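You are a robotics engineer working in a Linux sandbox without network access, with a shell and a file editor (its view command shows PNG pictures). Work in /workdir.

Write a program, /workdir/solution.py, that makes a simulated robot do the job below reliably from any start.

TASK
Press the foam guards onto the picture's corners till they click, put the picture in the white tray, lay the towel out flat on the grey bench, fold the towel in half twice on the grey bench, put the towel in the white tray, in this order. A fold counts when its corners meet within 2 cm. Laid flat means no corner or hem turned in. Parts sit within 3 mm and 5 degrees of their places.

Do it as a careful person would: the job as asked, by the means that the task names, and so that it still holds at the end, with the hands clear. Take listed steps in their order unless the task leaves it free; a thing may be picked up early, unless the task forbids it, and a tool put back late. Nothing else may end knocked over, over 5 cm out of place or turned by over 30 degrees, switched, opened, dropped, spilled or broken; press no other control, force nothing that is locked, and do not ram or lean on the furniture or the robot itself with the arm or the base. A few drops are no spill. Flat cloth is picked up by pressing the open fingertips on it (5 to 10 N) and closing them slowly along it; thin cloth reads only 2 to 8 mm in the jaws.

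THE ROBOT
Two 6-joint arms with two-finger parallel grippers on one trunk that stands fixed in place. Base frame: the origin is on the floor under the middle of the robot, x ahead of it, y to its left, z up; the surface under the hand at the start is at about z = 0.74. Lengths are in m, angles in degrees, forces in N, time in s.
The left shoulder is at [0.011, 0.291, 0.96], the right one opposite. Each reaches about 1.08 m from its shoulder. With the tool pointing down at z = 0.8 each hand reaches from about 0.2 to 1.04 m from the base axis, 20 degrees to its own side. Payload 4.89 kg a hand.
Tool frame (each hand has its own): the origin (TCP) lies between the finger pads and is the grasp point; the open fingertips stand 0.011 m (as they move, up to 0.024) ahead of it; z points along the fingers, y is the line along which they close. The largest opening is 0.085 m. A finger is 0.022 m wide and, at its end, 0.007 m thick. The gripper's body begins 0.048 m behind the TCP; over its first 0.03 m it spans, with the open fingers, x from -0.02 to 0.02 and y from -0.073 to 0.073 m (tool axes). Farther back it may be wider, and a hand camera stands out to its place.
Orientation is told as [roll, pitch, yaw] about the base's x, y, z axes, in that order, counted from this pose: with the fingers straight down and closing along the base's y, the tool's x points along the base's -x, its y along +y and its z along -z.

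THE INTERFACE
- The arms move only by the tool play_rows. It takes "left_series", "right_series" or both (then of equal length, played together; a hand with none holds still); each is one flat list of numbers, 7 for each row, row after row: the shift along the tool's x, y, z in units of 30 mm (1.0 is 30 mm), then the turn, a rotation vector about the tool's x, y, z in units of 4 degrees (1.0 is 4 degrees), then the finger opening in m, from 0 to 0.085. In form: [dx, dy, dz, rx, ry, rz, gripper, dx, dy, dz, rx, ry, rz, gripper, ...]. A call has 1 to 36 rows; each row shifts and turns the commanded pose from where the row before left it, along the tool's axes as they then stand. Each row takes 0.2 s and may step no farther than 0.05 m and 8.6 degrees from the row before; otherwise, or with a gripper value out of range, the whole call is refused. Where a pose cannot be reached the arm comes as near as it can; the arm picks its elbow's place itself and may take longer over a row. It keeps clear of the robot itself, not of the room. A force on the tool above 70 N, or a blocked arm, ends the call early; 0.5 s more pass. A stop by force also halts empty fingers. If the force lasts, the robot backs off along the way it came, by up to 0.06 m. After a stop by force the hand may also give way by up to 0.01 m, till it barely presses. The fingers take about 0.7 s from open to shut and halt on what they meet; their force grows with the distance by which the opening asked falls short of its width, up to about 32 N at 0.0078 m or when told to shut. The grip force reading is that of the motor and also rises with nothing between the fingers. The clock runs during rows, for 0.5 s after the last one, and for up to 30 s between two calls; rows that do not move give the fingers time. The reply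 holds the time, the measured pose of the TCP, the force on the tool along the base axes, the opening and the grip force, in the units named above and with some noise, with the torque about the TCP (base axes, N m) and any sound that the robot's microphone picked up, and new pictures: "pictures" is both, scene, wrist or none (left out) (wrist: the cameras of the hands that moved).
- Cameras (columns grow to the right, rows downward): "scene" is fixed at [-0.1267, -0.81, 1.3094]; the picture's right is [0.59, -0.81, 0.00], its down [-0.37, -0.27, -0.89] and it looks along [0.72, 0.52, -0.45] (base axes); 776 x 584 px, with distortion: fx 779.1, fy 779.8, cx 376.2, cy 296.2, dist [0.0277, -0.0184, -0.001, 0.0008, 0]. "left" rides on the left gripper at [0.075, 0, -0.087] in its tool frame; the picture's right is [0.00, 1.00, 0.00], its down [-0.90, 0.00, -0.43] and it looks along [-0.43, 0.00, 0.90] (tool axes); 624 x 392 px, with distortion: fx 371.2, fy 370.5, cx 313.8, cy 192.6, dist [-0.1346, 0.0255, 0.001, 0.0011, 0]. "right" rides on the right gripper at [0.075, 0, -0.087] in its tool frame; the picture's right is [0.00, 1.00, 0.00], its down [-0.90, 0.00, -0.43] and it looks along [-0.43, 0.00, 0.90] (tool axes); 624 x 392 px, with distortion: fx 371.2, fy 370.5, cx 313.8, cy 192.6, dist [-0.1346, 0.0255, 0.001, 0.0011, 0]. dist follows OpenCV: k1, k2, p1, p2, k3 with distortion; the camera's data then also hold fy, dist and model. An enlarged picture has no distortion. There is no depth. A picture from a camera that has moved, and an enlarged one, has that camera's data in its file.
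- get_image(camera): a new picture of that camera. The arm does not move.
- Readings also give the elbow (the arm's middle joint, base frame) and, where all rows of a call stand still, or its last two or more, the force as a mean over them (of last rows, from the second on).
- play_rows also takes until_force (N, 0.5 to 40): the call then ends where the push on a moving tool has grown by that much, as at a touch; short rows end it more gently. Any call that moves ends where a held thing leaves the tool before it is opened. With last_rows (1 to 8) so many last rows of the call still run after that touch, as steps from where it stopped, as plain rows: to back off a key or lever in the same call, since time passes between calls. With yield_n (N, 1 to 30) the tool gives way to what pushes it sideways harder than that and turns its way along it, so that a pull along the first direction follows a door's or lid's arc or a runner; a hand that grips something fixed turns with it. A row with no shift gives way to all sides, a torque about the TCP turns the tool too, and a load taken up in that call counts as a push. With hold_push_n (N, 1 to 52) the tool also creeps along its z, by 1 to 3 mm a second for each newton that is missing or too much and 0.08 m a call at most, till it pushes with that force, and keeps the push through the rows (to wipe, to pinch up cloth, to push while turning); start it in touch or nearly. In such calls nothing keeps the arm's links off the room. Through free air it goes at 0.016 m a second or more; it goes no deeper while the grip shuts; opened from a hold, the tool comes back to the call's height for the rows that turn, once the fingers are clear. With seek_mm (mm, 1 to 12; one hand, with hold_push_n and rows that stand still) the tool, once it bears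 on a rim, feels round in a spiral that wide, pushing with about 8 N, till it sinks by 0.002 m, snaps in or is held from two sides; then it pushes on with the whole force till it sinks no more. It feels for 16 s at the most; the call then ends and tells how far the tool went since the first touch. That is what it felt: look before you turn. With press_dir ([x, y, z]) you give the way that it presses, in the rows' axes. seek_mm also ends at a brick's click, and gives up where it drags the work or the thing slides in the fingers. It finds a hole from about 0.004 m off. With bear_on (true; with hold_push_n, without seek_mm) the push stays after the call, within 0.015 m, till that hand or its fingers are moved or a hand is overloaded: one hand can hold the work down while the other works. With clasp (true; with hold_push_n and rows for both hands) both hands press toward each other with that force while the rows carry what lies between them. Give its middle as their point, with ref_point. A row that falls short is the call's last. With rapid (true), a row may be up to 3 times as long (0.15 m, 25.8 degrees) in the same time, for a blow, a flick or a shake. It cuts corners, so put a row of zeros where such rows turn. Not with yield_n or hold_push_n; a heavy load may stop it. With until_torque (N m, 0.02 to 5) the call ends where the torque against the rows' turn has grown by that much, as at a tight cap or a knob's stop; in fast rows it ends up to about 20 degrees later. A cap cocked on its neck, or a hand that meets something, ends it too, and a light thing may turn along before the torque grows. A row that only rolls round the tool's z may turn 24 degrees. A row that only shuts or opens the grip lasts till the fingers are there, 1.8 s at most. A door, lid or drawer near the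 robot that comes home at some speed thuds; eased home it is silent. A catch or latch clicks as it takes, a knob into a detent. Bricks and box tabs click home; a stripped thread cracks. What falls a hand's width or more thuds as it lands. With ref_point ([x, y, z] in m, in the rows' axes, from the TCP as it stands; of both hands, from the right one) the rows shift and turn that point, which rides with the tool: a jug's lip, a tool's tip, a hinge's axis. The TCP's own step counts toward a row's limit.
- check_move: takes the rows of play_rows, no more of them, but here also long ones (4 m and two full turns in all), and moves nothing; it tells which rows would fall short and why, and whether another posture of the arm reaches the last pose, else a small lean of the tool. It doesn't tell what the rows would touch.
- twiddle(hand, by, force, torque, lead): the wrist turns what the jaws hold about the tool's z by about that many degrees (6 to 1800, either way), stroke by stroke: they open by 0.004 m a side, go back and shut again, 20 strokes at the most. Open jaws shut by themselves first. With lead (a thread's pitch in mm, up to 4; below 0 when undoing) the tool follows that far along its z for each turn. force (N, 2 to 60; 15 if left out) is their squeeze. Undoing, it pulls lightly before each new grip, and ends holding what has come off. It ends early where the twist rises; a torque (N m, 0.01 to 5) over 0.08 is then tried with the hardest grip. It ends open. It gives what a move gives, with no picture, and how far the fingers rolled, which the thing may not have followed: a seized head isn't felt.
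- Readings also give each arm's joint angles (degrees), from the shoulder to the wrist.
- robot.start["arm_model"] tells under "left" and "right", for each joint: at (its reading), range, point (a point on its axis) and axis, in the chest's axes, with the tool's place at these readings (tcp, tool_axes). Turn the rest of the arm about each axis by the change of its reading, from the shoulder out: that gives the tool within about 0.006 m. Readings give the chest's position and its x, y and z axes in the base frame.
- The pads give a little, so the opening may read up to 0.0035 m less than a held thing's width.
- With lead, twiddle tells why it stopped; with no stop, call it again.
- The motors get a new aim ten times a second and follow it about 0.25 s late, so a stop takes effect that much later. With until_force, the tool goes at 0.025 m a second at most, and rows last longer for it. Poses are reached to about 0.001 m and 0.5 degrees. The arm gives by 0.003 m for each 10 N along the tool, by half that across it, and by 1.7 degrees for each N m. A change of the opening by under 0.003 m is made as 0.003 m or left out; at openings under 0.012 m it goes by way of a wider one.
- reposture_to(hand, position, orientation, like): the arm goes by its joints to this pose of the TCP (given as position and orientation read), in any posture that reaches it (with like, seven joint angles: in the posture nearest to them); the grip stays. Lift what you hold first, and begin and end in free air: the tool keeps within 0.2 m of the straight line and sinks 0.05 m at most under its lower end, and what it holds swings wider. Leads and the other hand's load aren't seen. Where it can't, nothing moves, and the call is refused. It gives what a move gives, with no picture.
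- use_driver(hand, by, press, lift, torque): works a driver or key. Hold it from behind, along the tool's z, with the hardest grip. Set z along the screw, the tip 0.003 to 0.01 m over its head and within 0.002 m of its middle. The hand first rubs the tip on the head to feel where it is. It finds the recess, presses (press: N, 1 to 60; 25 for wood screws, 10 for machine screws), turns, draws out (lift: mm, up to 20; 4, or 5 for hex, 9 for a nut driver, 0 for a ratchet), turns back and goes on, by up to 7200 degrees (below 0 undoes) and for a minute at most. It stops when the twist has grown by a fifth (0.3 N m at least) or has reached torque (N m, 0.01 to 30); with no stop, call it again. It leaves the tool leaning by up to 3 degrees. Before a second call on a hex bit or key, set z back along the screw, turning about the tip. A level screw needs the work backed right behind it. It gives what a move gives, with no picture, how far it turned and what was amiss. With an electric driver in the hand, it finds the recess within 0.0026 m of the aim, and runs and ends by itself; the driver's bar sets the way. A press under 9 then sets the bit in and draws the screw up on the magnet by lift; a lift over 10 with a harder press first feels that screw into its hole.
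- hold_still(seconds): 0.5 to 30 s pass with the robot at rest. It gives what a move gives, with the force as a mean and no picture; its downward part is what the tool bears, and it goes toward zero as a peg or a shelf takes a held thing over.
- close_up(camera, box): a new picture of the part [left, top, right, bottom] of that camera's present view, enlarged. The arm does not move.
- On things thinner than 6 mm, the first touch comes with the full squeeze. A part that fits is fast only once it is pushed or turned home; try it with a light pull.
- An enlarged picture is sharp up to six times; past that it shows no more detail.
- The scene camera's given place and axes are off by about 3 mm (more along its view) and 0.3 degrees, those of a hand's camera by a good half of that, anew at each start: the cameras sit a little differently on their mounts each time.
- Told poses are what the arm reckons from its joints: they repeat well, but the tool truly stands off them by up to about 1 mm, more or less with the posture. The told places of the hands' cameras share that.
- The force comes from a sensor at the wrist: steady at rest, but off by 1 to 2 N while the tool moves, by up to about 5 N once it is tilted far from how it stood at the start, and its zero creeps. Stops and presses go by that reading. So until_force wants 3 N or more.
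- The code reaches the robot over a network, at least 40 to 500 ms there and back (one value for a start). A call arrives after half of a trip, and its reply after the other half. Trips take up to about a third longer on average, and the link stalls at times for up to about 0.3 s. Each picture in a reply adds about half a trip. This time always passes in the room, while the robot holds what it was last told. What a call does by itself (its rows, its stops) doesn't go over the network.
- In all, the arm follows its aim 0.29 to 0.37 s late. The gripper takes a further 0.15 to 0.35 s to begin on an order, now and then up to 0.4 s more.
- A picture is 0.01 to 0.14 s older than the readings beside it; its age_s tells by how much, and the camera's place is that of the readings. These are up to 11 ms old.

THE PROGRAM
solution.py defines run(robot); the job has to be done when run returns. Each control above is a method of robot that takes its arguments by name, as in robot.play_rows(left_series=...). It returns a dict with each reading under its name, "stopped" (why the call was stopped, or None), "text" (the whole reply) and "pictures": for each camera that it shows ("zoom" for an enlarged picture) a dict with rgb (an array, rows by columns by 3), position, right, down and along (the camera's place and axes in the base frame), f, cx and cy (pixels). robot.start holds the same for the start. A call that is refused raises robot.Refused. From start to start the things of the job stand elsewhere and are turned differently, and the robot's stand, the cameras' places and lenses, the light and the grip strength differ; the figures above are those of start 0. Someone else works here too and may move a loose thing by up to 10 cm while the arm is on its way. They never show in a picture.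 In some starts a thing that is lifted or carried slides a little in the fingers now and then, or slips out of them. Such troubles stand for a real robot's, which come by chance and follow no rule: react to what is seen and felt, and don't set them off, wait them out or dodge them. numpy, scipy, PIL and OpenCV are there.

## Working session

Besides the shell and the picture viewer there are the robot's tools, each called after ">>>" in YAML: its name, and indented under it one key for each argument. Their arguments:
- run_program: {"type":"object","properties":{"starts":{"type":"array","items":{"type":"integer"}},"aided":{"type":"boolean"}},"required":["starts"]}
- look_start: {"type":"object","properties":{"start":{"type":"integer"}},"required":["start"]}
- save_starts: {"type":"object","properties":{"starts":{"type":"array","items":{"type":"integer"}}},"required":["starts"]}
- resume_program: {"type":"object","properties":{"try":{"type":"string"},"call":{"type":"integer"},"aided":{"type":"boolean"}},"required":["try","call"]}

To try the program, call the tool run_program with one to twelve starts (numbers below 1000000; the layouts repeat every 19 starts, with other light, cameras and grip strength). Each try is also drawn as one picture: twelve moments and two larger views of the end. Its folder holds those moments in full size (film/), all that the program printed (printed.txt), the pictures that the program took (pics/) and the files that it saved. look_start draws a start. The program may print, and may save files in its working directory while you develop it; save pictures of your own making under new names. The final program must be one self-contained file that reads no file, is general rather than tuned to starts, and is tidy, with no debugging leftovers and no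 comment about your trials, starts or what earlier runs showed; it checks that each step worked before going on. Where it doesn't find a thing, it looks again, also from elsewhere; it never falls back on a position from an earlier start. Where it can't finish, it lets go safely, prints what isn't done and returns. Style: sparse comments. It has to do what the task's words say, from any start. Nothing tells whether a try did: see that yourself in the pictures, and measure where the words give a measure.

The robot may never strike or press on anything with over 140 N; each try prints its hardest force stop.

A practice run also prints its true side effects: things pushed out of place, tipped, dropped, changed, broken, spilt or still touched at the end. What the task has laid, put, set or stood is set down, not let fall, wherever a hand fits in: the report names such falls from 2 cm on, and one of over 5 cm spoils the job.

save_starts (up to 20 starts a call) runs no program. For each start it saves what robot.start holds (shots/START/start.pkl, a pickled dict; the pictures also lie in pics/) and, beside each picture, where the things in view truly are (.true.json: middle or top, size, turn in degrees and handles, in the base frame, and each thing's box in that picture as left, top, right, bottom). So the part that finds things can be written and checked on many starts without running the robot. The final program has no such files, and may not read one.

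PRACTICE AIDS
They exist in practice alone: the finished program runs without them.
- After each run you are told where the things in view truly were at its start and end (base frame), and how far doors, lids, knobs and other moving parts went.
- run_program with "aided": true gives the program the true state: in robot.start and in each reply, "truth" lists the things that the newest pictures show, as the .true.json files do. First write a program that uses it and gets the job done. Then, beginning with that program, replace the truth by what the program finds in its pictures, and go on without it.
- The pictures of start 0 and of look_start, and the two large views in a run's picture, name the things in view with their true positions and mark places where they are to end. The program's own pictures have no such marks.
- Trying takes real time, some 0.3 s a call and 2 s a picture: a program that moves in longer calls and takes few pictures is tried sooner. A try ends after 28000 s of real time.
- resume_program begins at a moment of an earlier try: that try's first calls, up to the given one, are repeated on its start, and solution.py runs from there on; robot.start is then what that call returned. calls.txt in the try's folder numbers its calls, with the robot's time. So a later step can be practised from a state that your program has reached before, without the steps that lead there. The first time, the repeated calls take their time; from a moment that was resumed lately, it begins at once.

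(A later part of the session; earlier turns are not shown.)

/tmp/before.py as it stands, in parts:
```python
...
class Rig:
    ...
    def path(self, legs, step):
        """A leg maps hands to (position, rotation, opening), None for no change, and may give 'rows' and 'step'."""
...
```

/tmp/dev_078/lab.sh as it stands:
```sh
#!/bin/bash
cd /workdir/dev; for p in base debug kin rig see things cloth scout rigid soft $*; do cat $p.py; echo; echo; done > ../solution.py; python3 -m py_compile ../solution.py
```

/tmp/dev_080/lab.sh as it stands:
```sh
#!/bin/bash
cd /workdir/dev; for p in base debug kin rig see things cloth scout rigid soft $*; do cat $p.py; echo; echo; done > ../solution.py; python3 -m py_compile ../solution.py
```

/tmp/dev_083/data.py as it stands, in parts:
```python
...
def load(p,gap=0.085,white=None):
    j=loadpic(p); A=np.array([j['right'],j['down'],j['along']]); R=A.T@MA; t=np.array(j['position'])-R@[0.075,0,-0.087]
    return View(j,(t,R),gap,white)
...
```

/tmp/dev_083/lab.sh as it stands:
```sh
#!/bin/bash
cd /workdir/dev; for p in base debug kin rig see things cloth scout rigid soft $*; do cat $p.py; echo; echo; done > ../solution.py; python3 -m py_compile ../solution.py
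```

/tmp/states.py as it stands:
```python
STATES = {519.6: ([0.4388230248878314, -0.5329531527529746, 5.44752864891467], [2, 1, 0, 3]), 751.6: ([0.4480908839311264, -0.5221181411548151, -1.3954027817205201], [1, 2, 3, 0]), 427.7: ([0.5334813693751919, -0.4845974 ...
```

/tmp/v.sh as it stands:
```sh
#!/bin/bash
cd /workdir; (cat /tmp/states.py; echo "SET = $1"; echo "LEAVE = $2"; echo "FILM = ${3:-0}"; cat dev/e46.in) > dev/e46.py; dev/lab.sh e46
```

```bash
cd /workdir; cat runs/086_start2016/pics/271_left.json | head -40; cat > /tmp/o2.py <<'E'
import json,glob,sys,pickle,numpy as np, cv2
rows=pickle.load(open('/tmp/rows.pkl','rb'))
for r in rows[:8]:
    d=r[0]
    print(d,r[1],[p.split('/')[-1] for p in sorted(glob.glob(d+'/pics/*_left.png'))][-8:])
E
python3 /tmp/o2.py; head -c 600 runs/086_start2016/truth.jsonl; sed -n 1,46p dev/debug.py
```

```text
{"position": [0.3148, -0.4681, 0.9612], "right": [0.027, 0.9048, -0.425], "down": [0.907, 0.1566, 0.391], "along": [0.4204, -0.396, -0.8164], "f": 371.2, "cx": 313.8, "cy": 192.6, "fy": 370.5, "dist": [-0.1346, 0.0255, 0.001, 0.0011, 0], "model": "radial", "age_s": 0.111}runs/086_start2007 153 ['174_left.png', '176_left.png', '183_left.png', '185_left.png', '191_left.png', '194_left.png', '201_left.png', '206_left.png']
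runs/084_start131 201 ['447_left.png', '449_left.png', '461_left.png', '464_left.png', '476_left.png', '482_left.png', '487_left.png', '488_left.png']
runs/081_start83 141 ['158_left.png', '160_left.png', '173_left.png', '176_left.png', '189_left.png', '195_left.png', '200_left.png', '201_left.png']
runs/086_start2016 227 ['252_left.png', '254_left.png', '261_left.png', '263_left.png', '268_left.png', '271_left.png', '278_left.png', '283_left.png']
runs/084_start120 187 ['421_left.png', '423_left.png', '428_left.png', '431_left.png', '438_left.png', '443_left.png', '448_left.png', '449_left.png']
runs/081_start100 165 ['192_left.png', '195_left.png', '200_left.png', '204_left.png', '210_left.png', '216_left.png', '221_left.png', '222_left.png']
runs/084_start128 125 ['251_left.png', '253_left.png', '259_left.png', '262_left.png', '269_left.png', '274_left.png', '279_left.png', '280_left.png']
runs/086_start2010 209 ['226_left.png', '228_left.png', '235_left.png', '237_left.png', '249_left.png', '252_left.png', '265_left.png', '270_left.png']
{"t": 0.0, "n": 0, "truth": [{"name": "corner guard", "centre": [0.655, 0.179, 0.763], "size": [0.048, 0.048, 0.019], "yaw": 177.0, "tilt": 0, "foot_top_z": [0.754, 0.773]}, {"name": "corner guard", "centre": [0.651, 0.103, 0.763], "size": [0.048, 0.048, 0.019], "yaw": 177.0, "tilt": 0, "foot_top_z": [0.754, 0.773]}, {"name": "corner guard", "centre": [0.555, 0.184, 0.763], "size": [0.048, 0.048, 0.019], "yaw": 177.0, "tilt": 0, "foot_top_z": [0.754, 0.773]}, {"name": "corner guard", "centre": [0.551, 0.108, 0.763], "size": [0.048, 0.048, 0.019], "yaw": 177.0, "tilt": 0, "foot_top_z": [0.754, import json, time
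np.set_printoptions(suppress=True, linewidth=200, legacy='1.25')
KNOWN = {}
def log(*a):
    with open('log.txt', 'a') as f: print('%6.1f' % KNOWN.get('t', 0), *a, file=f)
def absorb(r):
    KNOWN['t'] = r['t']; names = {}
    for t in r.get('truth') or []:
        t = dict(t)
        if t['name'] == 'picture board' and 'centre' not in t: t['centre'] = t['top']
        t.setdefault('centre', t.get('top')); names.setdefault(t['name'], []).append(t)
    KNOWN.update(names)
    if names:
        with open('truth.jsonl', 'a') as f: f.write(json.dumps({'t': r['t'], 'n': KNOWN.get('n', 0), 'truth': r['truth']}) + '\n')
def trace(g, way, options):
    r = g.last; KNOWN['n'] = KNOWN.get('n', 0) + 1; absorb(r)
    extra = ' | '.join(l for l in r['text'].split('\n') if not l.startswith(('left_', 'right_', 'chest', 't:', 'left joints', 'right joints', 'stops so far', 'picture', 'truth', 'hardest press')))
    if extra and not ('until_force' in options and 'as much as was asked' in extra and 'heard' not in extra): log('  !', KNOWN['n'], extra[:230])
def miss(g, name, p, per=180):
    if name not in KNOWN: return '-'
    t = min(KNOWN[name], key=lambda t: apart(t['centre'], p)); c = t['centre']
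    return '(%.1f %.1f %.1f)' % ((p[0] - c[0]) * 1000, (p[1] - c[1]) * 1000, wrap(p[2] - t['yaw'], per))
def fact(g, name):
    return [{k: v for k, v in t.items() if k in ('centre', 'yaw', 'tilt', 'foot_top_z')} for t in KNOWN.get(name, [])]
def mm(v): return (np.asarray(v)[..., :2] * 1000).round().astype(int).tolist()
def own():
    return np.array(KNOWN['towel'][0]['own_corners']) if 'towel' in KNOWN else np.zeros((4, 3))
def towel_fact():
    if 'towel' not in KNOWN: return '-'
    t = KNOWN['towel'][0]; return 'open %.2f top %.3f' % (t['lies_open'], t['top_z'])
def spread(yaw=0):
    C = own(); k = np.argsort(C[:, 2]); return 'SPREAD %.0f' % (1000 * max(apart(a, b) for a in C for b in C)), 'REL', (((C[[1, 0, 3]] - C[2]) @ turn(UP, yaw)) * 1000).round().astype(int).tolist()
def nearguard(p):
    return min(KNOWN['corner guard'], key=lambda t: apart(t['centre'], p)) if 'corner guard' in KNOWN else None
def inhand(g, side):
    p, R = g.measured('left'); t = nearguard(p)
    if t is None: return '-'
    return 'inhand %s' % ((((np.array(t['centre']) - p) @ R) - (0.007, 0, GUARD_GRIP + 0.0095)) * 1000).round().astype(int).tolist()
def trueseat(frame, k):
    t = KNOWN['picture'][0]; return seat(np.array([*t['centre'][:2], frame[2] + wrap(t['yaw'] - frame[2], 180)]), k)
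def seatmiss(frame, k):
    return mm(seat(frame, k) - trueseat(frame, k)) if 'picture' in KNOWN else '-'
def truemiss(k, frame):
    if 'picture' not in KNOWN: return '-'
    s = trueseat(frame, k); t = nearguard(s); return 'true', mm(np.array(t['centre']) - s), round(1000 * (t['centre'][2] - 0.773))
def stack(g): return ((own()[[2, 1, 0, 3]] - g.tip('right')) @ g.rot['right'] * 1000).round().astype(int).tolist()
```

```bash
cd /workdir; cat > /tmp/o2.py <<'E'
import json,glob,sys,os,pickle,itertools,numpy as np, cv2
out=[]
for d in sorted(glob.glob('runs/08[1-6]_start*')):
    try: L=[json.loads(l) for l in open(d+'/data.jsonl')]
    except Exception: continue
    overs=[(i,x) for i,x in enumerate(L) if x['tag']=='over']
    P=[]
    for p in sorted(glob.glob(d+'/pics/*_left.json'),key=lambda p:int(os.path.basename(p).split('_')[0])):
        c=json.load(open(p)); q=p.replace('_left','_right')
        if os.path.exists(q) and abs(c['position'][2]-0.961)<0.006 and abs(c['along'][2]+0.816)<0.02: P.append(p)
    if len(P)!=len(overs): print('mismatch',d,len(P),len(overs)); continue
    for (i,x),p in zip(overs,P):
        b=[y for y in L[i:] if y['tag']=='boxed']
        if not b: continue
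        C=np.array(b[0]['own']); sp=max(np.hypot(*(a-c)[:2]) for a,c in itertools.combinations(C,2))*1000
        out.append(dict(d=d,p=p,own=np.array(x['own']),gaps=x['gaps'],sp=sp,goal=x['goal'],back=b[0].get('back')))
out.sort(key=lambda r:r['own'][:,2].min()); pickle.dump(out,open('/tmp/ov.pkl','wb')); print(len(out))
def proj(c,P):
    R=np.array([c['right'],c['down'],c['along']]); q=(P-np.array(c['position']))@R.T
    K=np.array([[c['f'],0,c['cx']],[0,c['fy'],c['cy']],[0,0,1]])
    return cv2.projectPoints(q,np.zeros(3),np.zeros(3),K,np.array(c['dist']))[0][:,0]
T=[]
for r in out[:5]+out[10::7][:4]:
    row=[]
    for h in('left','right'):
        p=r['p'].replace('_left','_'+h); c=json.load(open(p)); im=cv2.imread(p.replace('.json','.png'))
        O=r['own'][np.argsort(r['own'][:,2])]
        for k,u in enumerate(proj(c,O)): cv2.circle(im,tuple(u.round().astype(int)),4,[(0,0,255),(0,255,0),(255,0,0),(0,255,255)][k],1)
        cv2.putText(im,'%s %.0f S%.0f'%(r['d'][5:],1000*(O[0,2]-0.86),r['sp']),(5,20),0,0.6,(0,0,255),2); row.append(im)
    T.append(row)
cv2.imwrite('/tmp/ovl.png',np.vstack([np.hstack([T[3*i+j][0] for j in range(3)]) for i in range(3)]))
cv2.imwrite('/tmp/ovr.png',np.vstack([np.hstack([T[3*i+j][1] for j in range(3)]) for i in range(3)]))
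E
python3 /tmp/o2.py
```

```text
46
```

View /tmp/ovl.png

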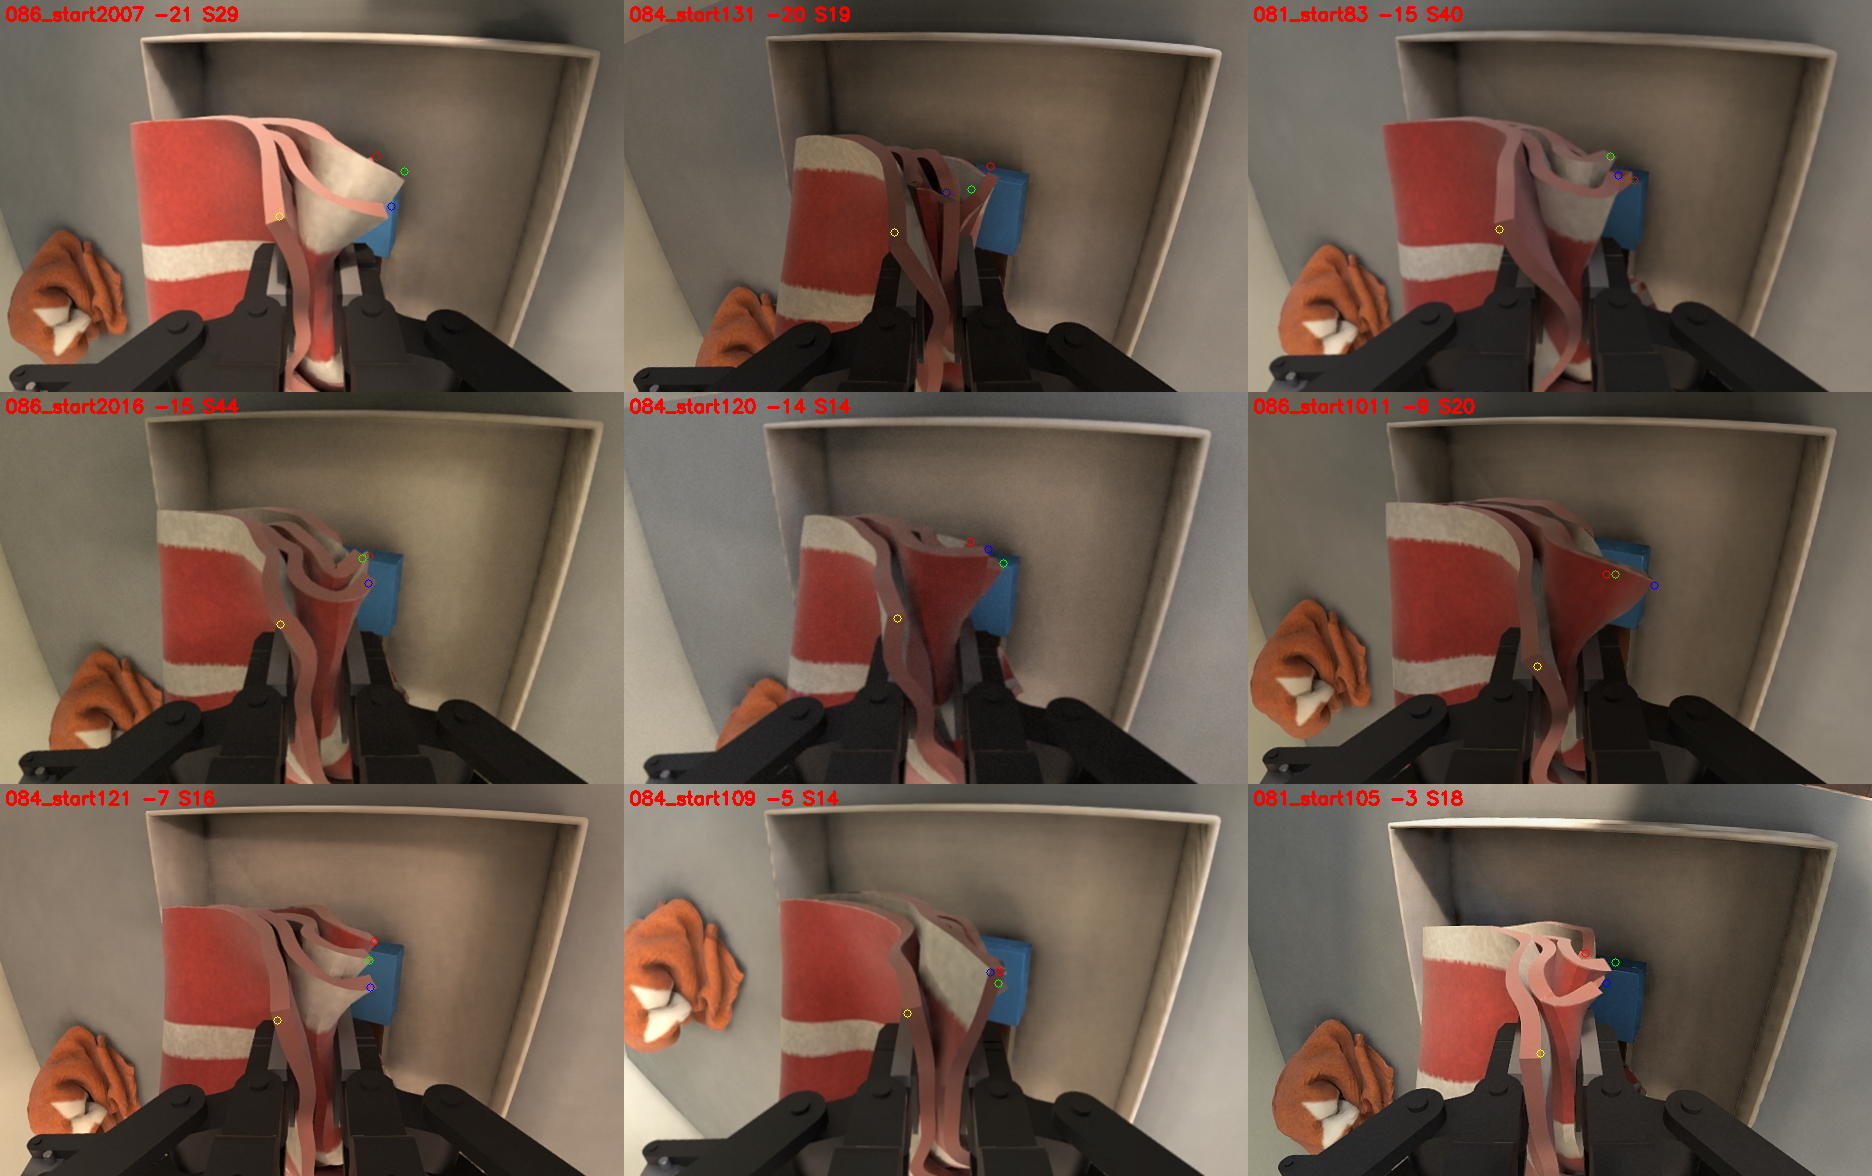

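```bash
cd /workdir; /tmp/v.sh "((0, 0.86, 25, 0.0), (0, 0.80, 25, 0.0), (0.006, 0.783, 25, 0.0))" "((0.022, 0.783, 25, 0.045, 0.012, 0), (0.032, 0.796, 25, 0.045, 0.016, 0), (0.045, 0.86, 25, 0.045, 0.016, 0))" 0
```

```text
(no output)
```

>>> resume_program:
  try: "086_start2016"
  call: 227
  aided: true

```text
start 2016: the program ran to its end; ended at 760 s after 3 calls; force stops 0; side effects: none; picture: runs/094_start2016/film.png
truly, at the start (base frame, m): corner guard middle [0.655, 0.179, 0.763], turned 177.0 degrees; corner guard middle [0.651, 0.103, 0.763], turned 177.0 degrees; corner guard middle [0.555, 0.184, 0.763], turned 177.0 degrees; corner guard middle [0.551, 0.108, 0.763], turned 177.0 degrees; picture middle [0.595, -0.022, 0.764], turned 177.0 degrees; white tray top [0.458, -0.547, 0.744], turned -91.0 degrees; towel middle [0.43, -0.212, 0.763], its own corners [[0.391, -0.238, 0.743], [0.492, -0.301, 0.743], [0.443, -0.078, 0.743], [0.292, -0.238, 0.743]], 25% lying open; grey bench top [0.67, -0.27, 0.74], turned -90.0 degrees; picture board middle [0.599, 0.056, 0.749], turned 177.0 degrees; white tray middle [0.458, -0.547, 0.767], turned -91.0 degrees
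truly, at the end (base frame, m): corner guard middle [0.549, -0.537, 0.763], turned 179.0 degrees; corner guard middle [0.546, -0.631, 0.763], turned 88.0 degrees; corner guard middle [0.413, -0.627, 0.763], turned -1.0 degrees; picture middle [0.481, -0.582, 0.754], turned 178.0 degrees; white tray top [0.458, -0.547, 0.744], turned -91.0 degrees; towel middle [0.448, -0.54, 0.776], its own corners [[0.353, -0.478, 0.775], [0.378, -0.481, 0.747], [0.36, -0.467, 0.752], [0.359, -0.466, 0.759]], 23% lying open; grey bench top [0.67, -0.27, 0.74], turned -90.0 degrees; white tray middle [0.458, -0.547, 0.767], turned -91.0 degrees; orange t-shirt middle [0.671, -0.871, 0.772], its own corners (two of the hem, then the upper outer ends) [[0.586, -0.885, 0.742], [0.663, -0.867, 0.741], [0.719, -0.969, 0.741], [0.614, -0.797, 0.741]], the middle of its top edge [0.761, -0.899, 0.742], 20% lying open
end S25 [[-10, 36, 7], [-29, 49, 12], [-30, 50, 19], [-35, 38, 35]]
```

>>> resume_program:
  try: "086_start2007"
  call: 153
  aided: true

```text
start 2007: the program ran to its end; ended at 528 s after 3 calls; force stops 0; side effects: none; picture: runs/095_start2007/film.png
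truly, at the start (base frame, m): corner guard middle [0.459, 0.083, 0.763], turned -92.0 degrees; corner guard middle [0.535, 0.08, 0.763], turned -92.0 degrees; corner guard middle [0.456, -0.017, 0.763], turned -92.0 degrees; corner guard middle [0.532, -0.02, 0.763], turned -92.0 degrees; picture middle [0.661, 0.027, 0.764], turned -92.0 degrees; white tray top [0.453, -0.557, 0.744], turned -85.0 degrees; towel middle [0.501, -0.225, 0.76], its own corners [[0.439, -0.261, 0.743], [0.547, -0.334, 0.743], [0.541, -0.101, 0.744], [0.355, -0.209, 0.745]], 31% lying open; grey bench top [0.67, -0.32, 0.74], turned -90.0 degrees; picture board middle [0.583, 0.029, 0.749], turned -92.0 degrees; white tray middle [0.453, -0.557, 0.767], turned -85.0 degrees
truly, at the end (base frame, m): corner guard middle [0.542, -0.533, 0.763], turned -175.0 degrees; corner guard middle [0.551, -0.626, 0.763], turned 95.0 degrees; corner guard middle [0.418, -0.639, 0.763], turned 6.0 degrees; picture middle [0.48, -0.586, 0.754], turned -174.0 degrees; white tray top [0.453, -0.557, 0.744], turned -85.0 degrees; towel middle [0.435, -0.556, 0.774], its own corners [[0.34, -0.491, 0.764], [0.342, -0.497, 0.749], [0.352, -0.495, 0.747], [0.333, -0.506, 0.769]], 23% lying open; grey bench top [0.67, -0.32, 0.74], turned -90.0 degrees; white tray middle [0.453, -0.557, 0.767], turned -85.0 degrees; orange t-shirt middle [0.671, -0.92, 0.772], its own corners (two of the hem, then the upper outer ends) [[0.586, -0.935, 0.742], [0.663, -0.917, 0.741], [0.719, -1.019, 0.741], [0.614, -0.846, 0.741]], the middle of its top edge [0.761, -0.948, 0.742], 20% lying open
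end S22 [[-21, 43, 7], [-31, 42, 9], [-33, 48, 24], [-41, 34, 29]]
```

```bash
cd /workdir; /tmp/v.sh "((0, 0.86, 25, 0.0), (0, 0.80, 10, 0.0), (0.006, 0.783, 10, 0.0))" "((0.022, 0.785, 10, 0.045), (0.032, 0.798, 20, 0.045), (0.045, 0.86, 25, 0.045))" 0
```

```text
(no output)
```

>>> resume_program:
  try: "086_start2016"
  call: 227
  aided: true

```text
start 2016: the program ran to its end; ended at 757 s after 3 calls; force stops 0; side effects: hand towel is still touched; picture: runs/096_start2016/film.png
truly, at the start (base frame, m): corner guard middle [0.655, 0.179, 0.763], turned 177.0 degrees; corner guard middle [0.651, 0.103, 0.763], turned 177.0 degrees; corner guard middle [0.555, 0.184, 0.763], turned 177.0 degrees; corner guard middle [0.551, 0.108, 0.763], turned 177.0 degrees; picture middle [0.595, -0.022, 0.764], turned 177.0 degrees; white tray top [0.458, -0.547, 0.744], turned -91.0 degrees; towel middle [0.43, -0.212, 0.763], its own corners [[0.391, -0.238, 0.743], [0.492, -0.301, 0.743], [0.443, -0.078, 0.743], [0.292, -0.238, 0.743]], 25% lying open; grey bench top [0.67, -0.27, 0.74], turned -90.0 degrees; picture board middle [0.599, 0.056, 0.749], turned 177.0 degrees; white tray middle [0.458, -0.547, 0.767], turned -91.0 degrees
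truly, at the end (base frame, m): corner guard middle [0.546, -0.631, 0.763], turned 88.0 degrees; corner guard middle [0.413, -0.627, 0.763], turned -1.0 degrees; picture middle [0.481, -0.582, 0.754], turned 178.0 degrees; white tray top [0.458, -0.547, 0.744], turned -91.0 degrees; towel middle [0.451, -0.54, 0.778], its own corners [[0.349, -0.491, 0.809], [0.361, -0.474, 0.747], [0.356, -0.479, 0.801], [0.357, -0.477, 0.813]], 23% lying open; grey bench top [0.67, -0.27, 0.74], turned -90.0 degrees; white tray middle [0.458, -0.547, 0.767], turned -91.0 degrees; orange t-shirt middle [0.671, -0.871, 0.772], its own corners (two of the hem, then the upper outer ends) [[0.586, -0.885, 0.742], [0.663, -0.867, 0.741], [0.719, -0.969, 0.741], [0.614, -0.797, 0.741]], the middle of its top edge [0.761, -0.899, 0.742], 20% lying open
end S21 [[-28, 42, 7], [-32, 37, 61], [-32, 39, 73], [-39, 25, 69]]
```

>>> resume_program:
  try: "086_start2007"
  call: 153
  aided: true

```text
start 2007: the program ran to its end; ended at 524 s after 3 calls; force stops 0; side effects: none; picture: runs/097_start2007/film.png
truly, at the start (base frame, m): corner guard middle [0.459, 0.083, 0.763], turned -92.0 degrees; corner guard middle [0.535, 0.08, 0.763], turned -92.0 degrees; corner guard middle [0.456, -0.017, 0.763], turned -92.0 degrees; corner guard middle [0.532, -0.02, 0.763], turned -92.0 degrees; picture middle [0.661, 0.027, 0.764], turned -92.0 degrees; white tray top [0.453, -0.557, 0.744], turned -85.0 degrees; towel middle [0.501, -0.225, 0.76], its own corners [[0.439, -0.261, 0.743], [0.547, -0.334, 0.743], [0.541, -0.101, 0.744], [0.355, -0.209, 0.745]], 31% lying open; grey bench top [0.67, -0.32, 0.74], turned -90.0 degrees; picture board middle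 [0.583, 0.029, 0.749], turned -92.0 degrees; white tray middle [0.453, -0.557, 0.767], turned -85.0 degrees
truly, at the end (base frame, m): corner guard middle [0.542, -0.533, 0.763], turned -175.0 degrees; corner guard middle [0.551, -0.626, 0.763], turned 95.0 degrees; corner guard middle [0.418, -0.639, 0.763], turned 6.0 degrees; picture middle [0.48, -0.586, 0.754], turned -174.0 degrees; white tray top [0.453, -0.557, 0.744], turned -85.0 degrees; towel middle [0.431, -0.56, 0.773], its own corners [[0.326, -0.506, 0.755], [0.324, -0.513, 0.751], [0.326, -0.521, 0.747], [0.32, -0.523, 0.764]], 23% lying open; grey bench top [0.67, -0.32, 0.74], turned -90.0 degrees; white tray middle [0.453, -0.557, 0.767], turned -85.0 degrees; orange t-shirt middle [0.671, -0.92, 0.772], its own corners (two of the hem, then the upper outer ends) [[0.586, -0.935, 0.742], [0.663, -0.917, 0.741], [0.719, -1.019, 0.741], [0.614, -0.846, 0.741]], the middle of its top edge [0.761, -0.948, 0.742], 20% lying open
end S18 [[-50, 19, 7], [-51, 27, 11], [-48, 34, 15], [-56, 18, 24]]
```

```bash
cd /workdir; /tmp/v.sh "((0, 0.86, 25, 0.0), (0, 0.805, 38, 0.0), (0.006, 0.789, 38, 0.0))" "((0.018, 0.793, 38, 0.04), (0.03, 0.805, 35, 0.04), (0.045, 0.86, 25, 0.045))" 0
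```

```text
(no output)
```

>>> resume_program:
  try: "086_start2016"
  call: 227
  aided: true

```text
start 2016: the program ran to its end; ended at 759 s after 3 calls; force stops 0; side effects: none; picture: runs/098_start2016/film.png
truly, at the start (base frame, m): corner guard middle [0.655, 0.179, 0.763], turned 177.0 degrees; corner guard middle [0.651, 0.103, 0.763], turned 177.0 degrees; corner guard middle [0.555, 0.184, 0.763], turned 177.0 degrees; corner guard middle [0.551, 0.108, 0.763], turned 177.0 degrees; picture middle [0.595, -0.022, 0.764], turned 177.0 degrees; white tray top [0.458, -0.547, 0.744], turned -91.0 degrees; towel middle [0.43, -0.212, 0.763], its own corners [[0.391, -0.238, 0.743], [0.492, -0.301, 0.743], [0.443, -0.078, 0.743], [0.292, -0.238, 0.743]], 25% lying open; grey bench top [0.67, -0.27, 0.74], turned -90.0 degrees; picture board middle [0.599, 0.056, 0.749], turned 177.0 degrees; white tray middle [0.458, -0.547, 0.767], turned -91.0 degrees
truly, at the end (base frame, m): corner guard middle [0.549, -0.537, 0.763], turned 179.0 degrees; corner guard middle [0.546, -0.631, 0.763], turned 88.0 degrees; corner guard middle [0.413, -0.627, 0.763], turned -1.0 degrees; picture middle [0.481, -0.582, 0.754], turned 178.0 degrees; white tray top [0.458, -0.547, 0.744], turned -91.0 degrees; towel middle [0.446, -0.54, 0.775], its own corners [[0.35, -0.477, 0.772], [0.378, -0.466, 0.747], [0.357, -0.462, 0.757], [0.357, -0.463, 0.763]], 23% lying open; grey bench top [0.67, -0.27, 0.74], turned -90.0 degrees; white tray middle [0.458, -0.547, 0.767], turned -91.0 degrees; orange t-shirt middle [0.671, -0.871, 0.772], its own corners (two of the hem, then the upper outer ends) [[0.586, -0.885, 0.742], [0.663,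 -0.867, 0.741], [0.719, -0.969, 0.741], [0.614, -0.797, 0.741]], the middle of its top edge [0.761, -0.899, 0.742], 20% lying open
end S30 [[-11, 51, 7], [-32, 54, 17], [-32, 53, 23], [-39, 39, 32]]
```

>>> resume_program:
  try: "086_start2007"
  call: 153
  aided: true

```text
start 2007: the program ran to its end; ended at 527 s after 3 calls; force stops 0; side effects: none; picture: runs/099_start2007/film.png
truly, at the start (base frame, m): corner guard middle [0.459, 0.083, 0.763], turned -92.0 degrees; corner guard middle [0.535, 0.08, 0.763], turned -92.0 degrees; corner guard middle [0.456, -0.017, 0.763], turned -92.0 degrees; corner guard middle [0.532, -0.02, 0.763], turned -92.0 degrees; picture middle [0.661, 0.027, 0.764], turned -92.0 degrees; white tray top [0.453, -0.557, 0.744], turned -85.0 degrees; towel middle [0.501, -0.225, 0.76], its own corners [[0.439, -0.261, 0.743], [0.547, -0.334, 0.743], [0.541, -0.101, 0.744], [0.355, -0.209, 0.745]], 31% lying open; grey bench top [0.67, -0.32, 0.74], turned -90.0 degrees; picture board middle [0.583, 0.029, 0.749], turned -92.0 degrees; white tray middle [0.453, -0.557, 0.767], turned -85.0 degrees
truly, at the end (base frame, m): corner guard middle [0.542, -0.533, 0.763], turned -175.0 degrees; corner guard middle [0.551, -0.626, 0.763], turned 95.0 degrees; corner guard middle [0.418, -0.639, 0.763], turned 6.0 degrees; picture middle [0.48, -0.586, 0.754], turned -174.0 degrees; white tray top [0.453, -0.557, 0.744], turned -85.0 degrees; towel middle [0.434, -0.554, 0.774], its own corners [[0.337, -0.488, 0.763], [0.341, -0.495, 0.747], [0.351, -0.492, 0.747], [0.332, -0.503, 0.766]], 23% lying open; grey bench top [0.67, -0.32, 0.74], turned -90.0 degrees; white tray middle [0.453, -0.557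, 0.767], turned -85.0 degrees; orange t-shirt middle [0.671, -0.92, 0.772], its own corners (two of the hem, then the upper outer ends) [[0.586, -0.935, 0.742], [0.663, -0.917, 0.741], [0.719, -1.019, 0.741], [0.614, -0.846, 0.741]], the middle of its top edge [0.761, -0.948, 0.742], 20% lying open
end S22 [[-22, 46, 7], [-32, 44, 7], [-35, 51, 23], [-42, 37, 26]]
```

```bash
cd /workdir; grep -h "BOXED" runs/08[1-6]_start*/log.txt | sed 's/open.*//' | sort -k4 -n | cut -c8-; cat runs/096_start2016/log.txt | cut -c1-300
```

```text
BOXED SPREAD 5 [[-1, 2], [-5, 1], [-4, -2]] c [-89, 56] 
BOXED SPREAD 5 [[4, 3], [0, 4], [0, 2]] c [-88, 53] 
BOXED SPREAD 6 [[2, 4], [-2, 6], [-2, 6]] c [-94, 42] 
BOXED SPREAD 7 [[0, 1], [-3, 7], [-3, 3]] c [-89, 47] 
BOXED SPREAD 7 [[-1, 2], [1, 7], [-1, 1]] c [-100, 45] 
BOXED SPREAD 7 [[1, 7], [0, 7], [-4, 2]] c [-89, 47] 
BOXED SPREAD 8 [[2, 7], [-4, 4], [-4, 2]] c [-93, 45] [[-1.0, -0.0, 8.0], [-0.0, -1.0, -1.0]] 
BOXED SPREAD 8 [[-8, 2], [-3, 2], [-6, 2]] c [-93, 48] 
BOXED SPREAD 9 [[-1, 6], [1, 8], [-2, -1]] c [-86, 52] 
BOXED SPREAD 9 [[0, -2], [-2, 7], [-4, 5]] c [-93, 46] 
BOXED SPREAD 9 [[4, 1], [3, 7], [-4, 1]] c [-98, 51] 
BOXED SPREAD 9 [[0, 5], [-1, 9], [0, 8]] c [-90, 45] 
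BOXED SPREAD 10 [[-3, 7], [-3, 9], [-7, 0]] c [-92, 51] [[-0.0, 1.0, 11.0], [-1.0, -1.0, 1.0]] 
BOXED SPREAD 11 [[-8, 0], [-1, 5], [-8, -5]] c [-88, 57] [[-4.0, -0.0, 9.0], [-1.0, 1.0, 0.0]] 
BOXED SPREAD 11 [[-2, 2], [-6, -1], [-7, -7]] c [-87, 56] [[-0.0, -3.0, 7.0], [0.0, 1.0, -1.0]] 
BOXED SPREAD 12 [[0, 0], [-1, 9], [-6, -2]] c [-93, 50] 
BOXED SPREAD 12 [[-4, 0], [-5, 11], [-1, 10]] c [-80, 50] 
BOXED SPREAD 12 [[2, 3], [1, 7], [-6, -2]] c [-93, 61] 
BOXED SPREAD 12 [[1, 0], [1, 12], [-1, 1]] c [-97, 50] 
BOXED SPREAD 13 [[-5, 1], [-3, 13], [-8, 2]] c [-92, 48] [[0.0, 0.0, 7.0], [1.0, 0.0, -0.0]] 
BOXED SPREAD 13 [[-2, 10], [-5, 11], [-3, 9]] c [-93, 40] [[1.0, 1.0, 10.0], [-3.0, 1.0, 1.0]] 
BOXED SPREAD 13 [[-3, 6], [1, 12], [-3, 0]] c [-98, 49] 
BOXED SPREAD 14 [[0, 7], [-9, 5], [-4, -7]] c [-91, 49] 
BOXED SPREAD 14 [[11, 9], [4, 6], [7, 9]] c [-98, 53] [[0.0, 2.0, 10.0], [-1.0, 1.0, 1.0]] 
BOXED SPREAD 14 [[2, 2], [-1, 5], [-10, -6]] c [-94, 49] 
BOXED SPREAD 15 [[0, 6], [2, 4], [-2, -9]] c [-92, 49] 
BOXED SPREAD 16 [[0, 1], [5, 12], [-4, -2]] c [-92, 49] 
BOXED SPREAD 16 [[-1, 5], [1, 10], [-9, -2]] c [-94, 49] [[2.0, 2.0, 9.0], [0.0, -1.0, -1.0]] 
BOXED SPREAD 18 [[7, 13], [9, 16], [8, 15]] c [-91, 50] [[-2.0, 2.0, 10.0], [1.0, 0.0, 1.0]] 
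BOXED SPREAD 18 [[1, 6], [14, 12], [4, 1]] c [-94, 52] 
BOXED SPREAD 20 [[-3, 11], [0, 20], [-9, 7]] c [-82, 40] 
BOXED SPREAD 21 [[-14, 8], [-15, 14], [-19, 6]] c [-76, 48] [[-0.0, -3.0, 10.0], [1.0, 1.0, -0.0]] 
BOXED SPREAD 21 [[-9, 11], [-16, 11], [-21, 3]] c [-74, 41] 
BOXED SPREAD 29 [[-24, 9], [-22, 18], [-28, 7]] c [-77, 36] 
BOXED SPREAD 40 [[-29, 12], [-26, 24], [-38, 12]] c [-65, 36] [[-0.0, -1.0, 5.0], [-1.0, -1.0, 0.0]] 
BOXED SPREAD 44 [[-25, 31], [-24, 36], [-29, 27]] c [-71, 17] 
 753.8   ! 1 left hand out of reach, approached as far as the arm can: row 4 (row 4: joint 3 at its end (1 is at the shoulder); short by 0.004 m and 1.0 degrees)
 755.2   ! 2 left hand out of reach, approached as far as the arm can: row 3 (row 3: joint 3 at its end (1 is at the shoulder); short by 0.011 m and 2.0 degrees)
```

```bash
cd /workdir; /tmp/v.sh "((0, 0.86, 25, 0.0, -0.012, 0), (0, 0.80, 25, 0.0, -0.012, 0), (0.006, 0.786, 25, 0.0, -0.012, 0))" "((0.022, 0.786, 25, 0.045, 0.012, 0), (0.032, 0.796, 25, 0.045, 0.016, 0), (0.045, 0.86, 25, 0.045, 0.016, 0))" 0
```

```text
(no output)
```

>>> resume_program:
  try: "086_start2016"
  call: 227
  aided: true

```text
start 2016: the program ran to its end; ended at 760 s after 3 calls; force stops 0; side effects: none; picture: runs/100_start2016/film.png
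truly, at the start (base frame, m): corner guard middle [0.655, 0.179, 0.763], turned 177.0 degrees; corner guard middle [0.651, 0.103, 0.763], turned 177.0 degrees; corner guard middle [0.555, 0.184, 0.763], turned 177.0 degrees; corner guard middle [0.551, 0.108, 0.763], turned 177.0 degrees; picture middle [0.595, -0.022, 0.764], turned 177.0 degrees; white tray top [0.458, -0.547, 0.744], turned -91.0 degrees; towel middle [0.43, -0.212, 0.763], its own corners [[0.391, -0.238, 0.743], [0.492, -0.301, 0.743], [0.443, -0.078, 0.743], [0.292, -0.238, 0.743]], 25% lying open; grey bench top [0.67, -0.27, 0.74], turned -90.0 degrees; picture board middle [0.599, 0.056, 0.749], turned 177.0 degrees; white tray middle [0.458, -0.547, 0.767], turned -91.0 degrees
truly, at the end (base frame, m): corner guard middle [0.549, -0.537, 0.763], turned 179.0 degrees; corner guard middle [0.546, -0.631, 0.763], turned 88.0 degrees; corner guard middle [0.413, -0.627, 0.763], turned -1.0 degrees; picture middle [0.481, -0.582, 0.754], turned 178.0 degrees; white tray top [0.458, -0.547, 0.744], turned -91.0 degrees; towel middle [0.439, -0.54, 0.774], its own corners [[0.345, -0.478, 0.772], [0.373, -0.476, 0.747], [0.356, -0.462, 0.754], [0.354, -0.462, 0.761]], 23% lying open; grey bench top [0.67, -0.27, 0.74], turned -90.0 degrees; white tray middle [0.458, -0.547, 0.767], turned -91.0 degrees; orange t-shirt middle [0.671, -0.871, 0.772], its own corners (two of the hem, then the upper outer ends) [[0.586, -0.885, 0.742], [0.663, -0.867, 0.741], [0.719, -0.969, 0.741], [0.614, -0.797, 0.741]], the middle of its top edge [0.761, -0.899, 0.742], 20% lying open
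end S28 [[-16, 40, 7], [-33, 54, 14], [-35, 54, 21], [-43, 38, 32]]
```

>>> resume_program:
  try: "086_start2007"
  call: 153
  aided: true

```text
start 2007: the program ran to its end; ended at 528 s after 3 calls; force stops 0; side effects: none; picture: runs/101_start2007/film.png
truly, at the start (base frame, m): corner guard middle [0.459, 0.083, 0.763], turned -92.0 degrees; corner guard middle [0.535, 0.08, 0.763], turned -92.0 degrees; corner guard middle [0.456, -0.017, 0.763], turned -92.0 degrees; corner guard middle [0.532, -0.02, 0.763], turned -92.0 degrees; picture middle [0.661, 0.027, 0.764], turned -92.0 degrees; white tray top [0.453, -0.557, 0.744], turned -85.0 degrees; towel middle [0.501, -0.225, 0.76], its own corners [[0.439, -0.261, 0.743], [0.547, -0.334, 0.743], [0.541, -0.101, 0.744], [0.355, -0.209, 0.745]], 31% lying open; grey bench top [0.67, -0.32, 0.74], turned -90.0 degrees; picture board middle [0.583, 0.029, 0.749], turned -92.0 degrees; white tray middle [0.453, -0.557, 0.767], turned -85.0 degrees
truly, at the end (base frame, m): corner guard middle [0.542, -0.533, 0.763], turned -175.0 degrees; corner guard middle [0.551, -0.626, 0.763], turned 95.0 degrees; corner guard middle [0.418, -0.639, 0.763], turned 6.0 degrees; picture middle [0.48, -0.586, 0.754], turned -174.0 degrees; white tray top [0.453, -0.557, 0.744], turned -85.0 degrees; towel middle [0.425, -0.556, 0.772], its own corners [[0.337, -0.488, 0.757], [0.332, -0.492, 0.75], [0.338, -0.491, 0.747], [0.326, -0.503, 0.763]], 23% lying open; grey bench top [0.67, -0.32, 0.74], turned -90.0 degrees; white tray middle [0.453, -0.557, 0.767], turned -85.0 degrees; orange t-shirt middle [0.671, -0.92, 0.772], its own corners (two of the hem, then the upper outer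 ends) [[0.586, -0.935, 0.742], [0.663, -0.917, 0.741], [0.719, -1.019, 0.741], [0.614, -0.846, 0.741]], the middle of its top edge [0.761, -0.948, 0.742], 20% lying open
end S19 [[-35, 48, 7], [-41, 48, 10], [-35, 51, 17], [-48, 37, 23]]
```

```bash
cd /workdir; /tmp/v.sh "((0, 0.86, 25, 0.0, -0.012, 0), (0, 0.80, 25, 0.0, -0.012, 0), (0.006, 0.786, 25, 0.0, -0.012, 0))" "((0.012, 0.786, 25, 0.026, -0.012, 0), (0.012, 0.784, 25, 0.026, 0.006, 0), (0.022, 0.784, 25, 0.045, 0.008, 0), (0.032, 0.796, 25, 0.045, 0.008, 0), (0.045, 0.86, 25, 0.045, 0.008, 0))" 1
```

```text
(no output)
```

>>> resume_program:
  try: "086_start2016"
  call: 227
  aided: true

```text
start 2016: the program ran to its end; ended at 771 s after 12 calls; force stops 0; side effects: none; picture: runs/102_start2016/film.png
truly, at the start (base frame, m): corner guard middle [0.655, 0.179, 0.763], turned 177.0 degrees; corner guard middle [0.651, 0.103, 0.763], turned 177.0 degrees; corner guard middle [0.555, 0.184, 0.763], turned 177.0 degrees; corner guard middle [0.551, 0.108, 0.763], turned 177.0 degrees; picture middle [0.595, -0.022, 0.764], turned 177.0 degrees; white tray top [0.458, -0.547, 0.744], turned -91.0 degrees; towel middle [0.43, -0.212, 0.763], its own corners [[0.391, -0.238, 0.743], [0.492, -0.301, 0.743], [0.443, -0.078, 0.743], [0.292, -0.238, 0.743]], 25% lying open; grey bench top [0.67, -0.27, 0.74], turned -90.0 degrees; picture board middle [0.599, 0.056, 0.749], turned 177.0 degrees; white tray middle [0.458, -0.547, 0.767], turned -91.0 degrees
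truly, at the end (base frame, m): corner guard middle [0.549, -0.538, 0.763], turned 179.0 degrees; corner guard middle [0.546, -0.631, 0.763], turned 88.0 degrees; corner guard middle [0.413, -0.627, 0.763], turned -1.0 degrees; picture middle [0.481, -0.582, 0.754], turned 178.0 degrees; white tray top [0.458, -0.547, 0.744], turned -91.0 degrees; towel middle [0.446, -0.539, 0.775], its own corners [[0.354, -0.475, 0.774], [0.382, -0.476, 0.747], [0.361, -0.462, 0.753], [0.362, -0.462, 0.762]], 23% lying open; grey bench top [0.67, -0.27, 0.74], turned -90.0 degrees; white tray middle [0.458, -0.547, 0.767], turned -91.0 degrees; orange t-shirt middle [0.671, -0.871, 0.772], its own corners (two of the hem, then the upper outer ends) [[0.586, -0.885, 0.742], [0.663, -0.867, 0.741], [0.719, -0.969, 0.741], [0.614, -0.797, 0.741]], the middle of its top edge [0.761, -0.899, 0.742], 20% lying open
set S13 [[-40, 19, 32], [-48, 24, 54], [-44, 29, 61], [-44, 16, 87]]
leave S29 [[-26, 32, 14], [-48, 36, 51], [-46, 38, 58], [-50, 16, 81]]
leave S27 [[-8, 30, 10], [-29, 38, 50], [-29, 39, 56], [-32, 16, 79]]
leave S30 [[-5, 39, 7], [-26, 53, 36], [-25, 55, 42], [-35, 39, 51]]
leave S28 [[-6, 40, 7], [-28, 55, 16], [-25, 57, 32], [-34, 41, 39]]
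leave S28 [[-7, 41, 7], [-28, 54, 13], [-27, 54, 22], [-35, 41, 34]]
```

>>> resume_program:
  try: "086_start2007"
  call: 153
  aided: true

```text
start 2007: the program ran to its end; ended at 540 s after 12 calls; force stops 0; side effects: none; picture: runs/103_start2007/film.png
truly, at the start (base frame, m): corner guard middle [0.459, 0.083, 0.763], turned -92.0 degrees; corner guard middle [0.535, 0.08, 0.763], turned -92.0 degrees; corner guard middle [0.456, -0.017, 0.763], turned -92.0 degrees; corner guard middle [0.532, -0.02, 0.763], turned -92.0 degrees; picture middle [0.661, 0.027, 0.764], turned -92.0 degrees; white tray top [0.453, -0.557, 0.744], turned -85.0 degrees; towel middle [0.501, -0.225, 0.76], its own corners [[0.439, -0.261, 0.743], [0.547, -0.334, 0.743], [0.541, -0.101, 0.744], [0.355, -0.209, 0.745]], 31% lying open; grey bench top [0.67, -0.32, 0.74], turned -90.0 degrees; picture board middle [0.583, 0.029, 0.749], turned -92.0 degrees; white tray middle [0.453, -0.557, 0.767], turned -85.0 degrees
truly, at the end (base frame, m): corner guard middle [0.542, -0.533, 0.763], turned -175.0 degrees; corner guard middle [0.551, -0.626, 0.763], turned 95.0 degrees; corner guard middle [0.418, -0.639, 0.763], turned 6.0 degrees; picture middle [0.48, -0.586, 0.754], turned -174.0 degrees; white tray top [0.453, -0.557, 0.744], turned -85.0 degrees; towel middle [0.429, -0.552, 0.772], its own corners [[0.341, -0.481, 0.764], [0.343, -0.486, 0.749], [0.356, -0.487, 0.747], [0.335, -0.495, 0.769]], 23% lying open; grey bench top [0.67, -0.32, 0.74], turned -90.0 degrees; white tray middle [0.453, -0.557, 0.767], turned -85.0 degrees; orange t-shirt middle [0.671, -0.92, 0.772], its own corners (two of the hem, then the upper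 outer ends) [[0.586, -0.935, 0.742], [0.663, -0.917, 0.741], [0.719, -1.019, 0.741], [0.614, -0.846, 0.741]], the middle of its top edge [0.761, -0.948, 0.742], 20% lying open
set S18 [[-41, 21, 27], [-46, 34, 47], [-44, 35, 64], [-50, 17, 89]]
leave S29 [[-32, 38, 20], [-55, 36, 48], [-51, 41, 63], [-57, 24, 77]]
leave S31 [[-13, 42, 21], [-35, 40, 50], [-29, 40, 66], [-38, 23, 78]]
leave S21 [[-16, 50, 7], [-27, 54, 21], [-26, 58, 36], [-36, 44, 41]]
leave S22 [[-16, 50, 7], [-28, 53, 13], [-30, 59, 29], [-38, 44, 33]]
leave S22 [[-16, 50, 7], [-29, 53, 9], [-31, 58, 24], [-38, 44, 29]]
```

```bash
cd /workdir; /tmp/v.sh "((0, 0.86, 25, 0.0), (0, 0.80, 25, 0.0), (0.006, 0.784, 25, 0.0))" "((0.022, 0.784, 25, 0.045, 0.014, 0), (0.032, 0.796, 25, 0.045, 0.018, 0), (0.045, 0.86, 25, 0.045, 0.018, 0))" 0; grep -c . runs/086_start2013/calls.txt; sed -n 138,142p runs/086_start2013/calls.txt; sed -n 139,143p runs/081_start83/calls.txt
```

```text
157
138 443.4 s play_rows
139 449.1 s play_rows
140 450.1 s play_rows
141 453.1 s play_rows
142 456.7 s play_rows
139 421.9 s play_rows
140 426.8 s play_rows
141 427.7 s play_rows
142 430.4 s play_rows
143 433.9 s play_rows
```

>>> resume_program:
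  try: "086_start2013"
  call: 140
  aided: true

```text
start 2013: the program ran to its end; ended at 458 s after 3 calls; force stops 0; side effects: none; picture: runs/104_start2013/film.png
truly, at the start (base frame, m): corner guard middle [0.636, 0.098, 0.763], turned 104.0 degrees; corner guard middle [0.562, 0.08, 0.763], turned 104.0 degrees; corner guard middle [0.612, 0.195, 0.763], turned 104.0 degrees; corner guard middle [0.539, 0.178, 0.763], turned 104.0 degrees; picture middle [0.426, 0.099, 0.764], turned 104.0 degrees; white tray top [0.473, -0.541, 0.744], turned -87.0 degrees; towel middle [0.421, -0.141, 0.761], its own corners [[0.386, -0.166, 0.743], [0.475, -0.241, 0.743], [0.456, -0.01, 0.743], [0.281, -0.103, 0.743]], 26% lying open; grey bench top [0.67, -0.22, 0.74], turned -90.0 degrees; picture board middle [0.502, 0.117, 0.749], turned 104.0 degrees; white tray middle [0.473, -0.541, 0.767], turned -87.0 degrees
truly, at the end (base frame, m): corner guard middle [0.435, -0.619, 0.763], turned 3.0 degrees; corner guard middle [0.569, -0.613, 0.763], turned 93.0 degrees; corner guard middle [0.564, -0.52, 0.763], turned -178.0 degrees; picture middle [0.5, -0.569, 0.754], turned 3.0 degrees; white tray top [0.473, -0.541, 0.744], turned -87.0 degrees; towel middle [0.46, -0.539, 0.776], its own corners [[0.372, -0.469, 0.763], [0.372, -0.466, 0.751], [0.371, -0.472, 0.747], [0.368, -0.481, 0.772]], 23% lying open; grey bench top [0.67, -0.22, 0.74], turned -90.0 degrees; white tray middle [0.473, -0.541, 0.767], turned -87.0 degrees; orange t-shirt middle [0.671, -0.821, 0.772], its own corners (two of the hem, then the upper outer ends) [[0.586, -0.835, 0.742], [0.663, -0.817, 0.741], [0.719, -0.919, 0.741], [0.614, -0.747,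 0.741]], the middle of its top edge [0.761, -0.849, 0.742], 20% lying open
end S16 [[-27, 45, 7], [-26, 51, 11], [-26, 48, 23], [-30, 36, 32]]
```

>>> resume_program:
  try: "081_start83"
  call: 141
  aided: true

```text
start 83: the program ran to its end; ended at 435 s after 3 calls; force stops 0; side effects: linen tray was pushed out of place; picture: runs/105_start83/film.png
truly, at the start (base frame, m): corner guard middle [0.521, 0.194, 0.763], turned -106.0 degrees; corner guard middle [0.595, 0.174, 0.763], turned -106.0 degrees; corner guard middle [0.494, 0.098, 0.763], turned -106.0 degrees; corner guard middle [0.567, 0.077, 0.763], turned -106.0 degrees; picture middle [0.704, 0.091, 0.764], turned -106.0 degrees; white tray top [0.545, -0.604, 0.744], turned -88.0 degrees; towel middle [0.658, -0.221, 0.759], its own corners [[0.612, -0.236, 0.743], [0.668, -0.339, 0.743], [0.76, -0.087, 0.743], [0.531, -0.131, 0.744]], 32% lying open; grey bench top [0.77, -0.27, 0.74], turned -90.0 degrees; picture board middle [0.629, 0.112, 0.749], turned -106.0 degrees; white tray middle [0.545, -0.604, 0.767], turned -88.0 degrees
truly, at the end (base frame, m): corner guard middle [0.637, -0.492, 0.763], turned -178.0 degrees; corner guard middle [0.64, -0.585, 0.763], turned 92.0 degrees; corner guard middle [0.507, -0.589, 0.763], turned 2.0 degrees; picture middle [0.572, -0.541, 0.754], turned -178.0 degrees; white tray top [0.546, -0.51, 0.744], turned -88.0 degrees; towel middle [0.527, -0.501, 0.773], its own corners [[0.445, -0.426, 0.757], [0.442, -0.432, 0.751], [0.445, -0.434, 0.747], [0.432, -0.441, 0.765]], 23% lying open; grey bench top [0.77, -0.27, 0.74], turned -90.0 degrees; white tray middle [0.546, -0.51, 0.767], turned -88.0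 degrees; orange t-shirt middle [0.771, -0.87, 0.772], its own corners (two of the hem, then the upper outer ends) [[0.686, -0.885, 0.742], [0.763, -0.867, 0.741], [0.819, -0.969, 0.741], [0.714, -0.796, 0.741]], the middle of its top edge [0.861, -0.898, 0.742], 20% lying open
end S20 [[-23, 49, 7], [-26, 51, 11], [-23, 57, 17], [-36, 42, 25]]
```

```bash
cd /workdir; /tmp/v.sh "((0, 0.86, 25, 0.0), (0, 0.805, 25, 0.0), (0.006, 0.792, 25, 0.0))" "((0.016, 0.79, 25, 0.045, 0.014, 0), (0.03, 0.798, 25, 0.045, 0.018, 0), (0.045, 0.86, 25, 0.045, 0.018, 0))" 0
```

```text
(no output)
```

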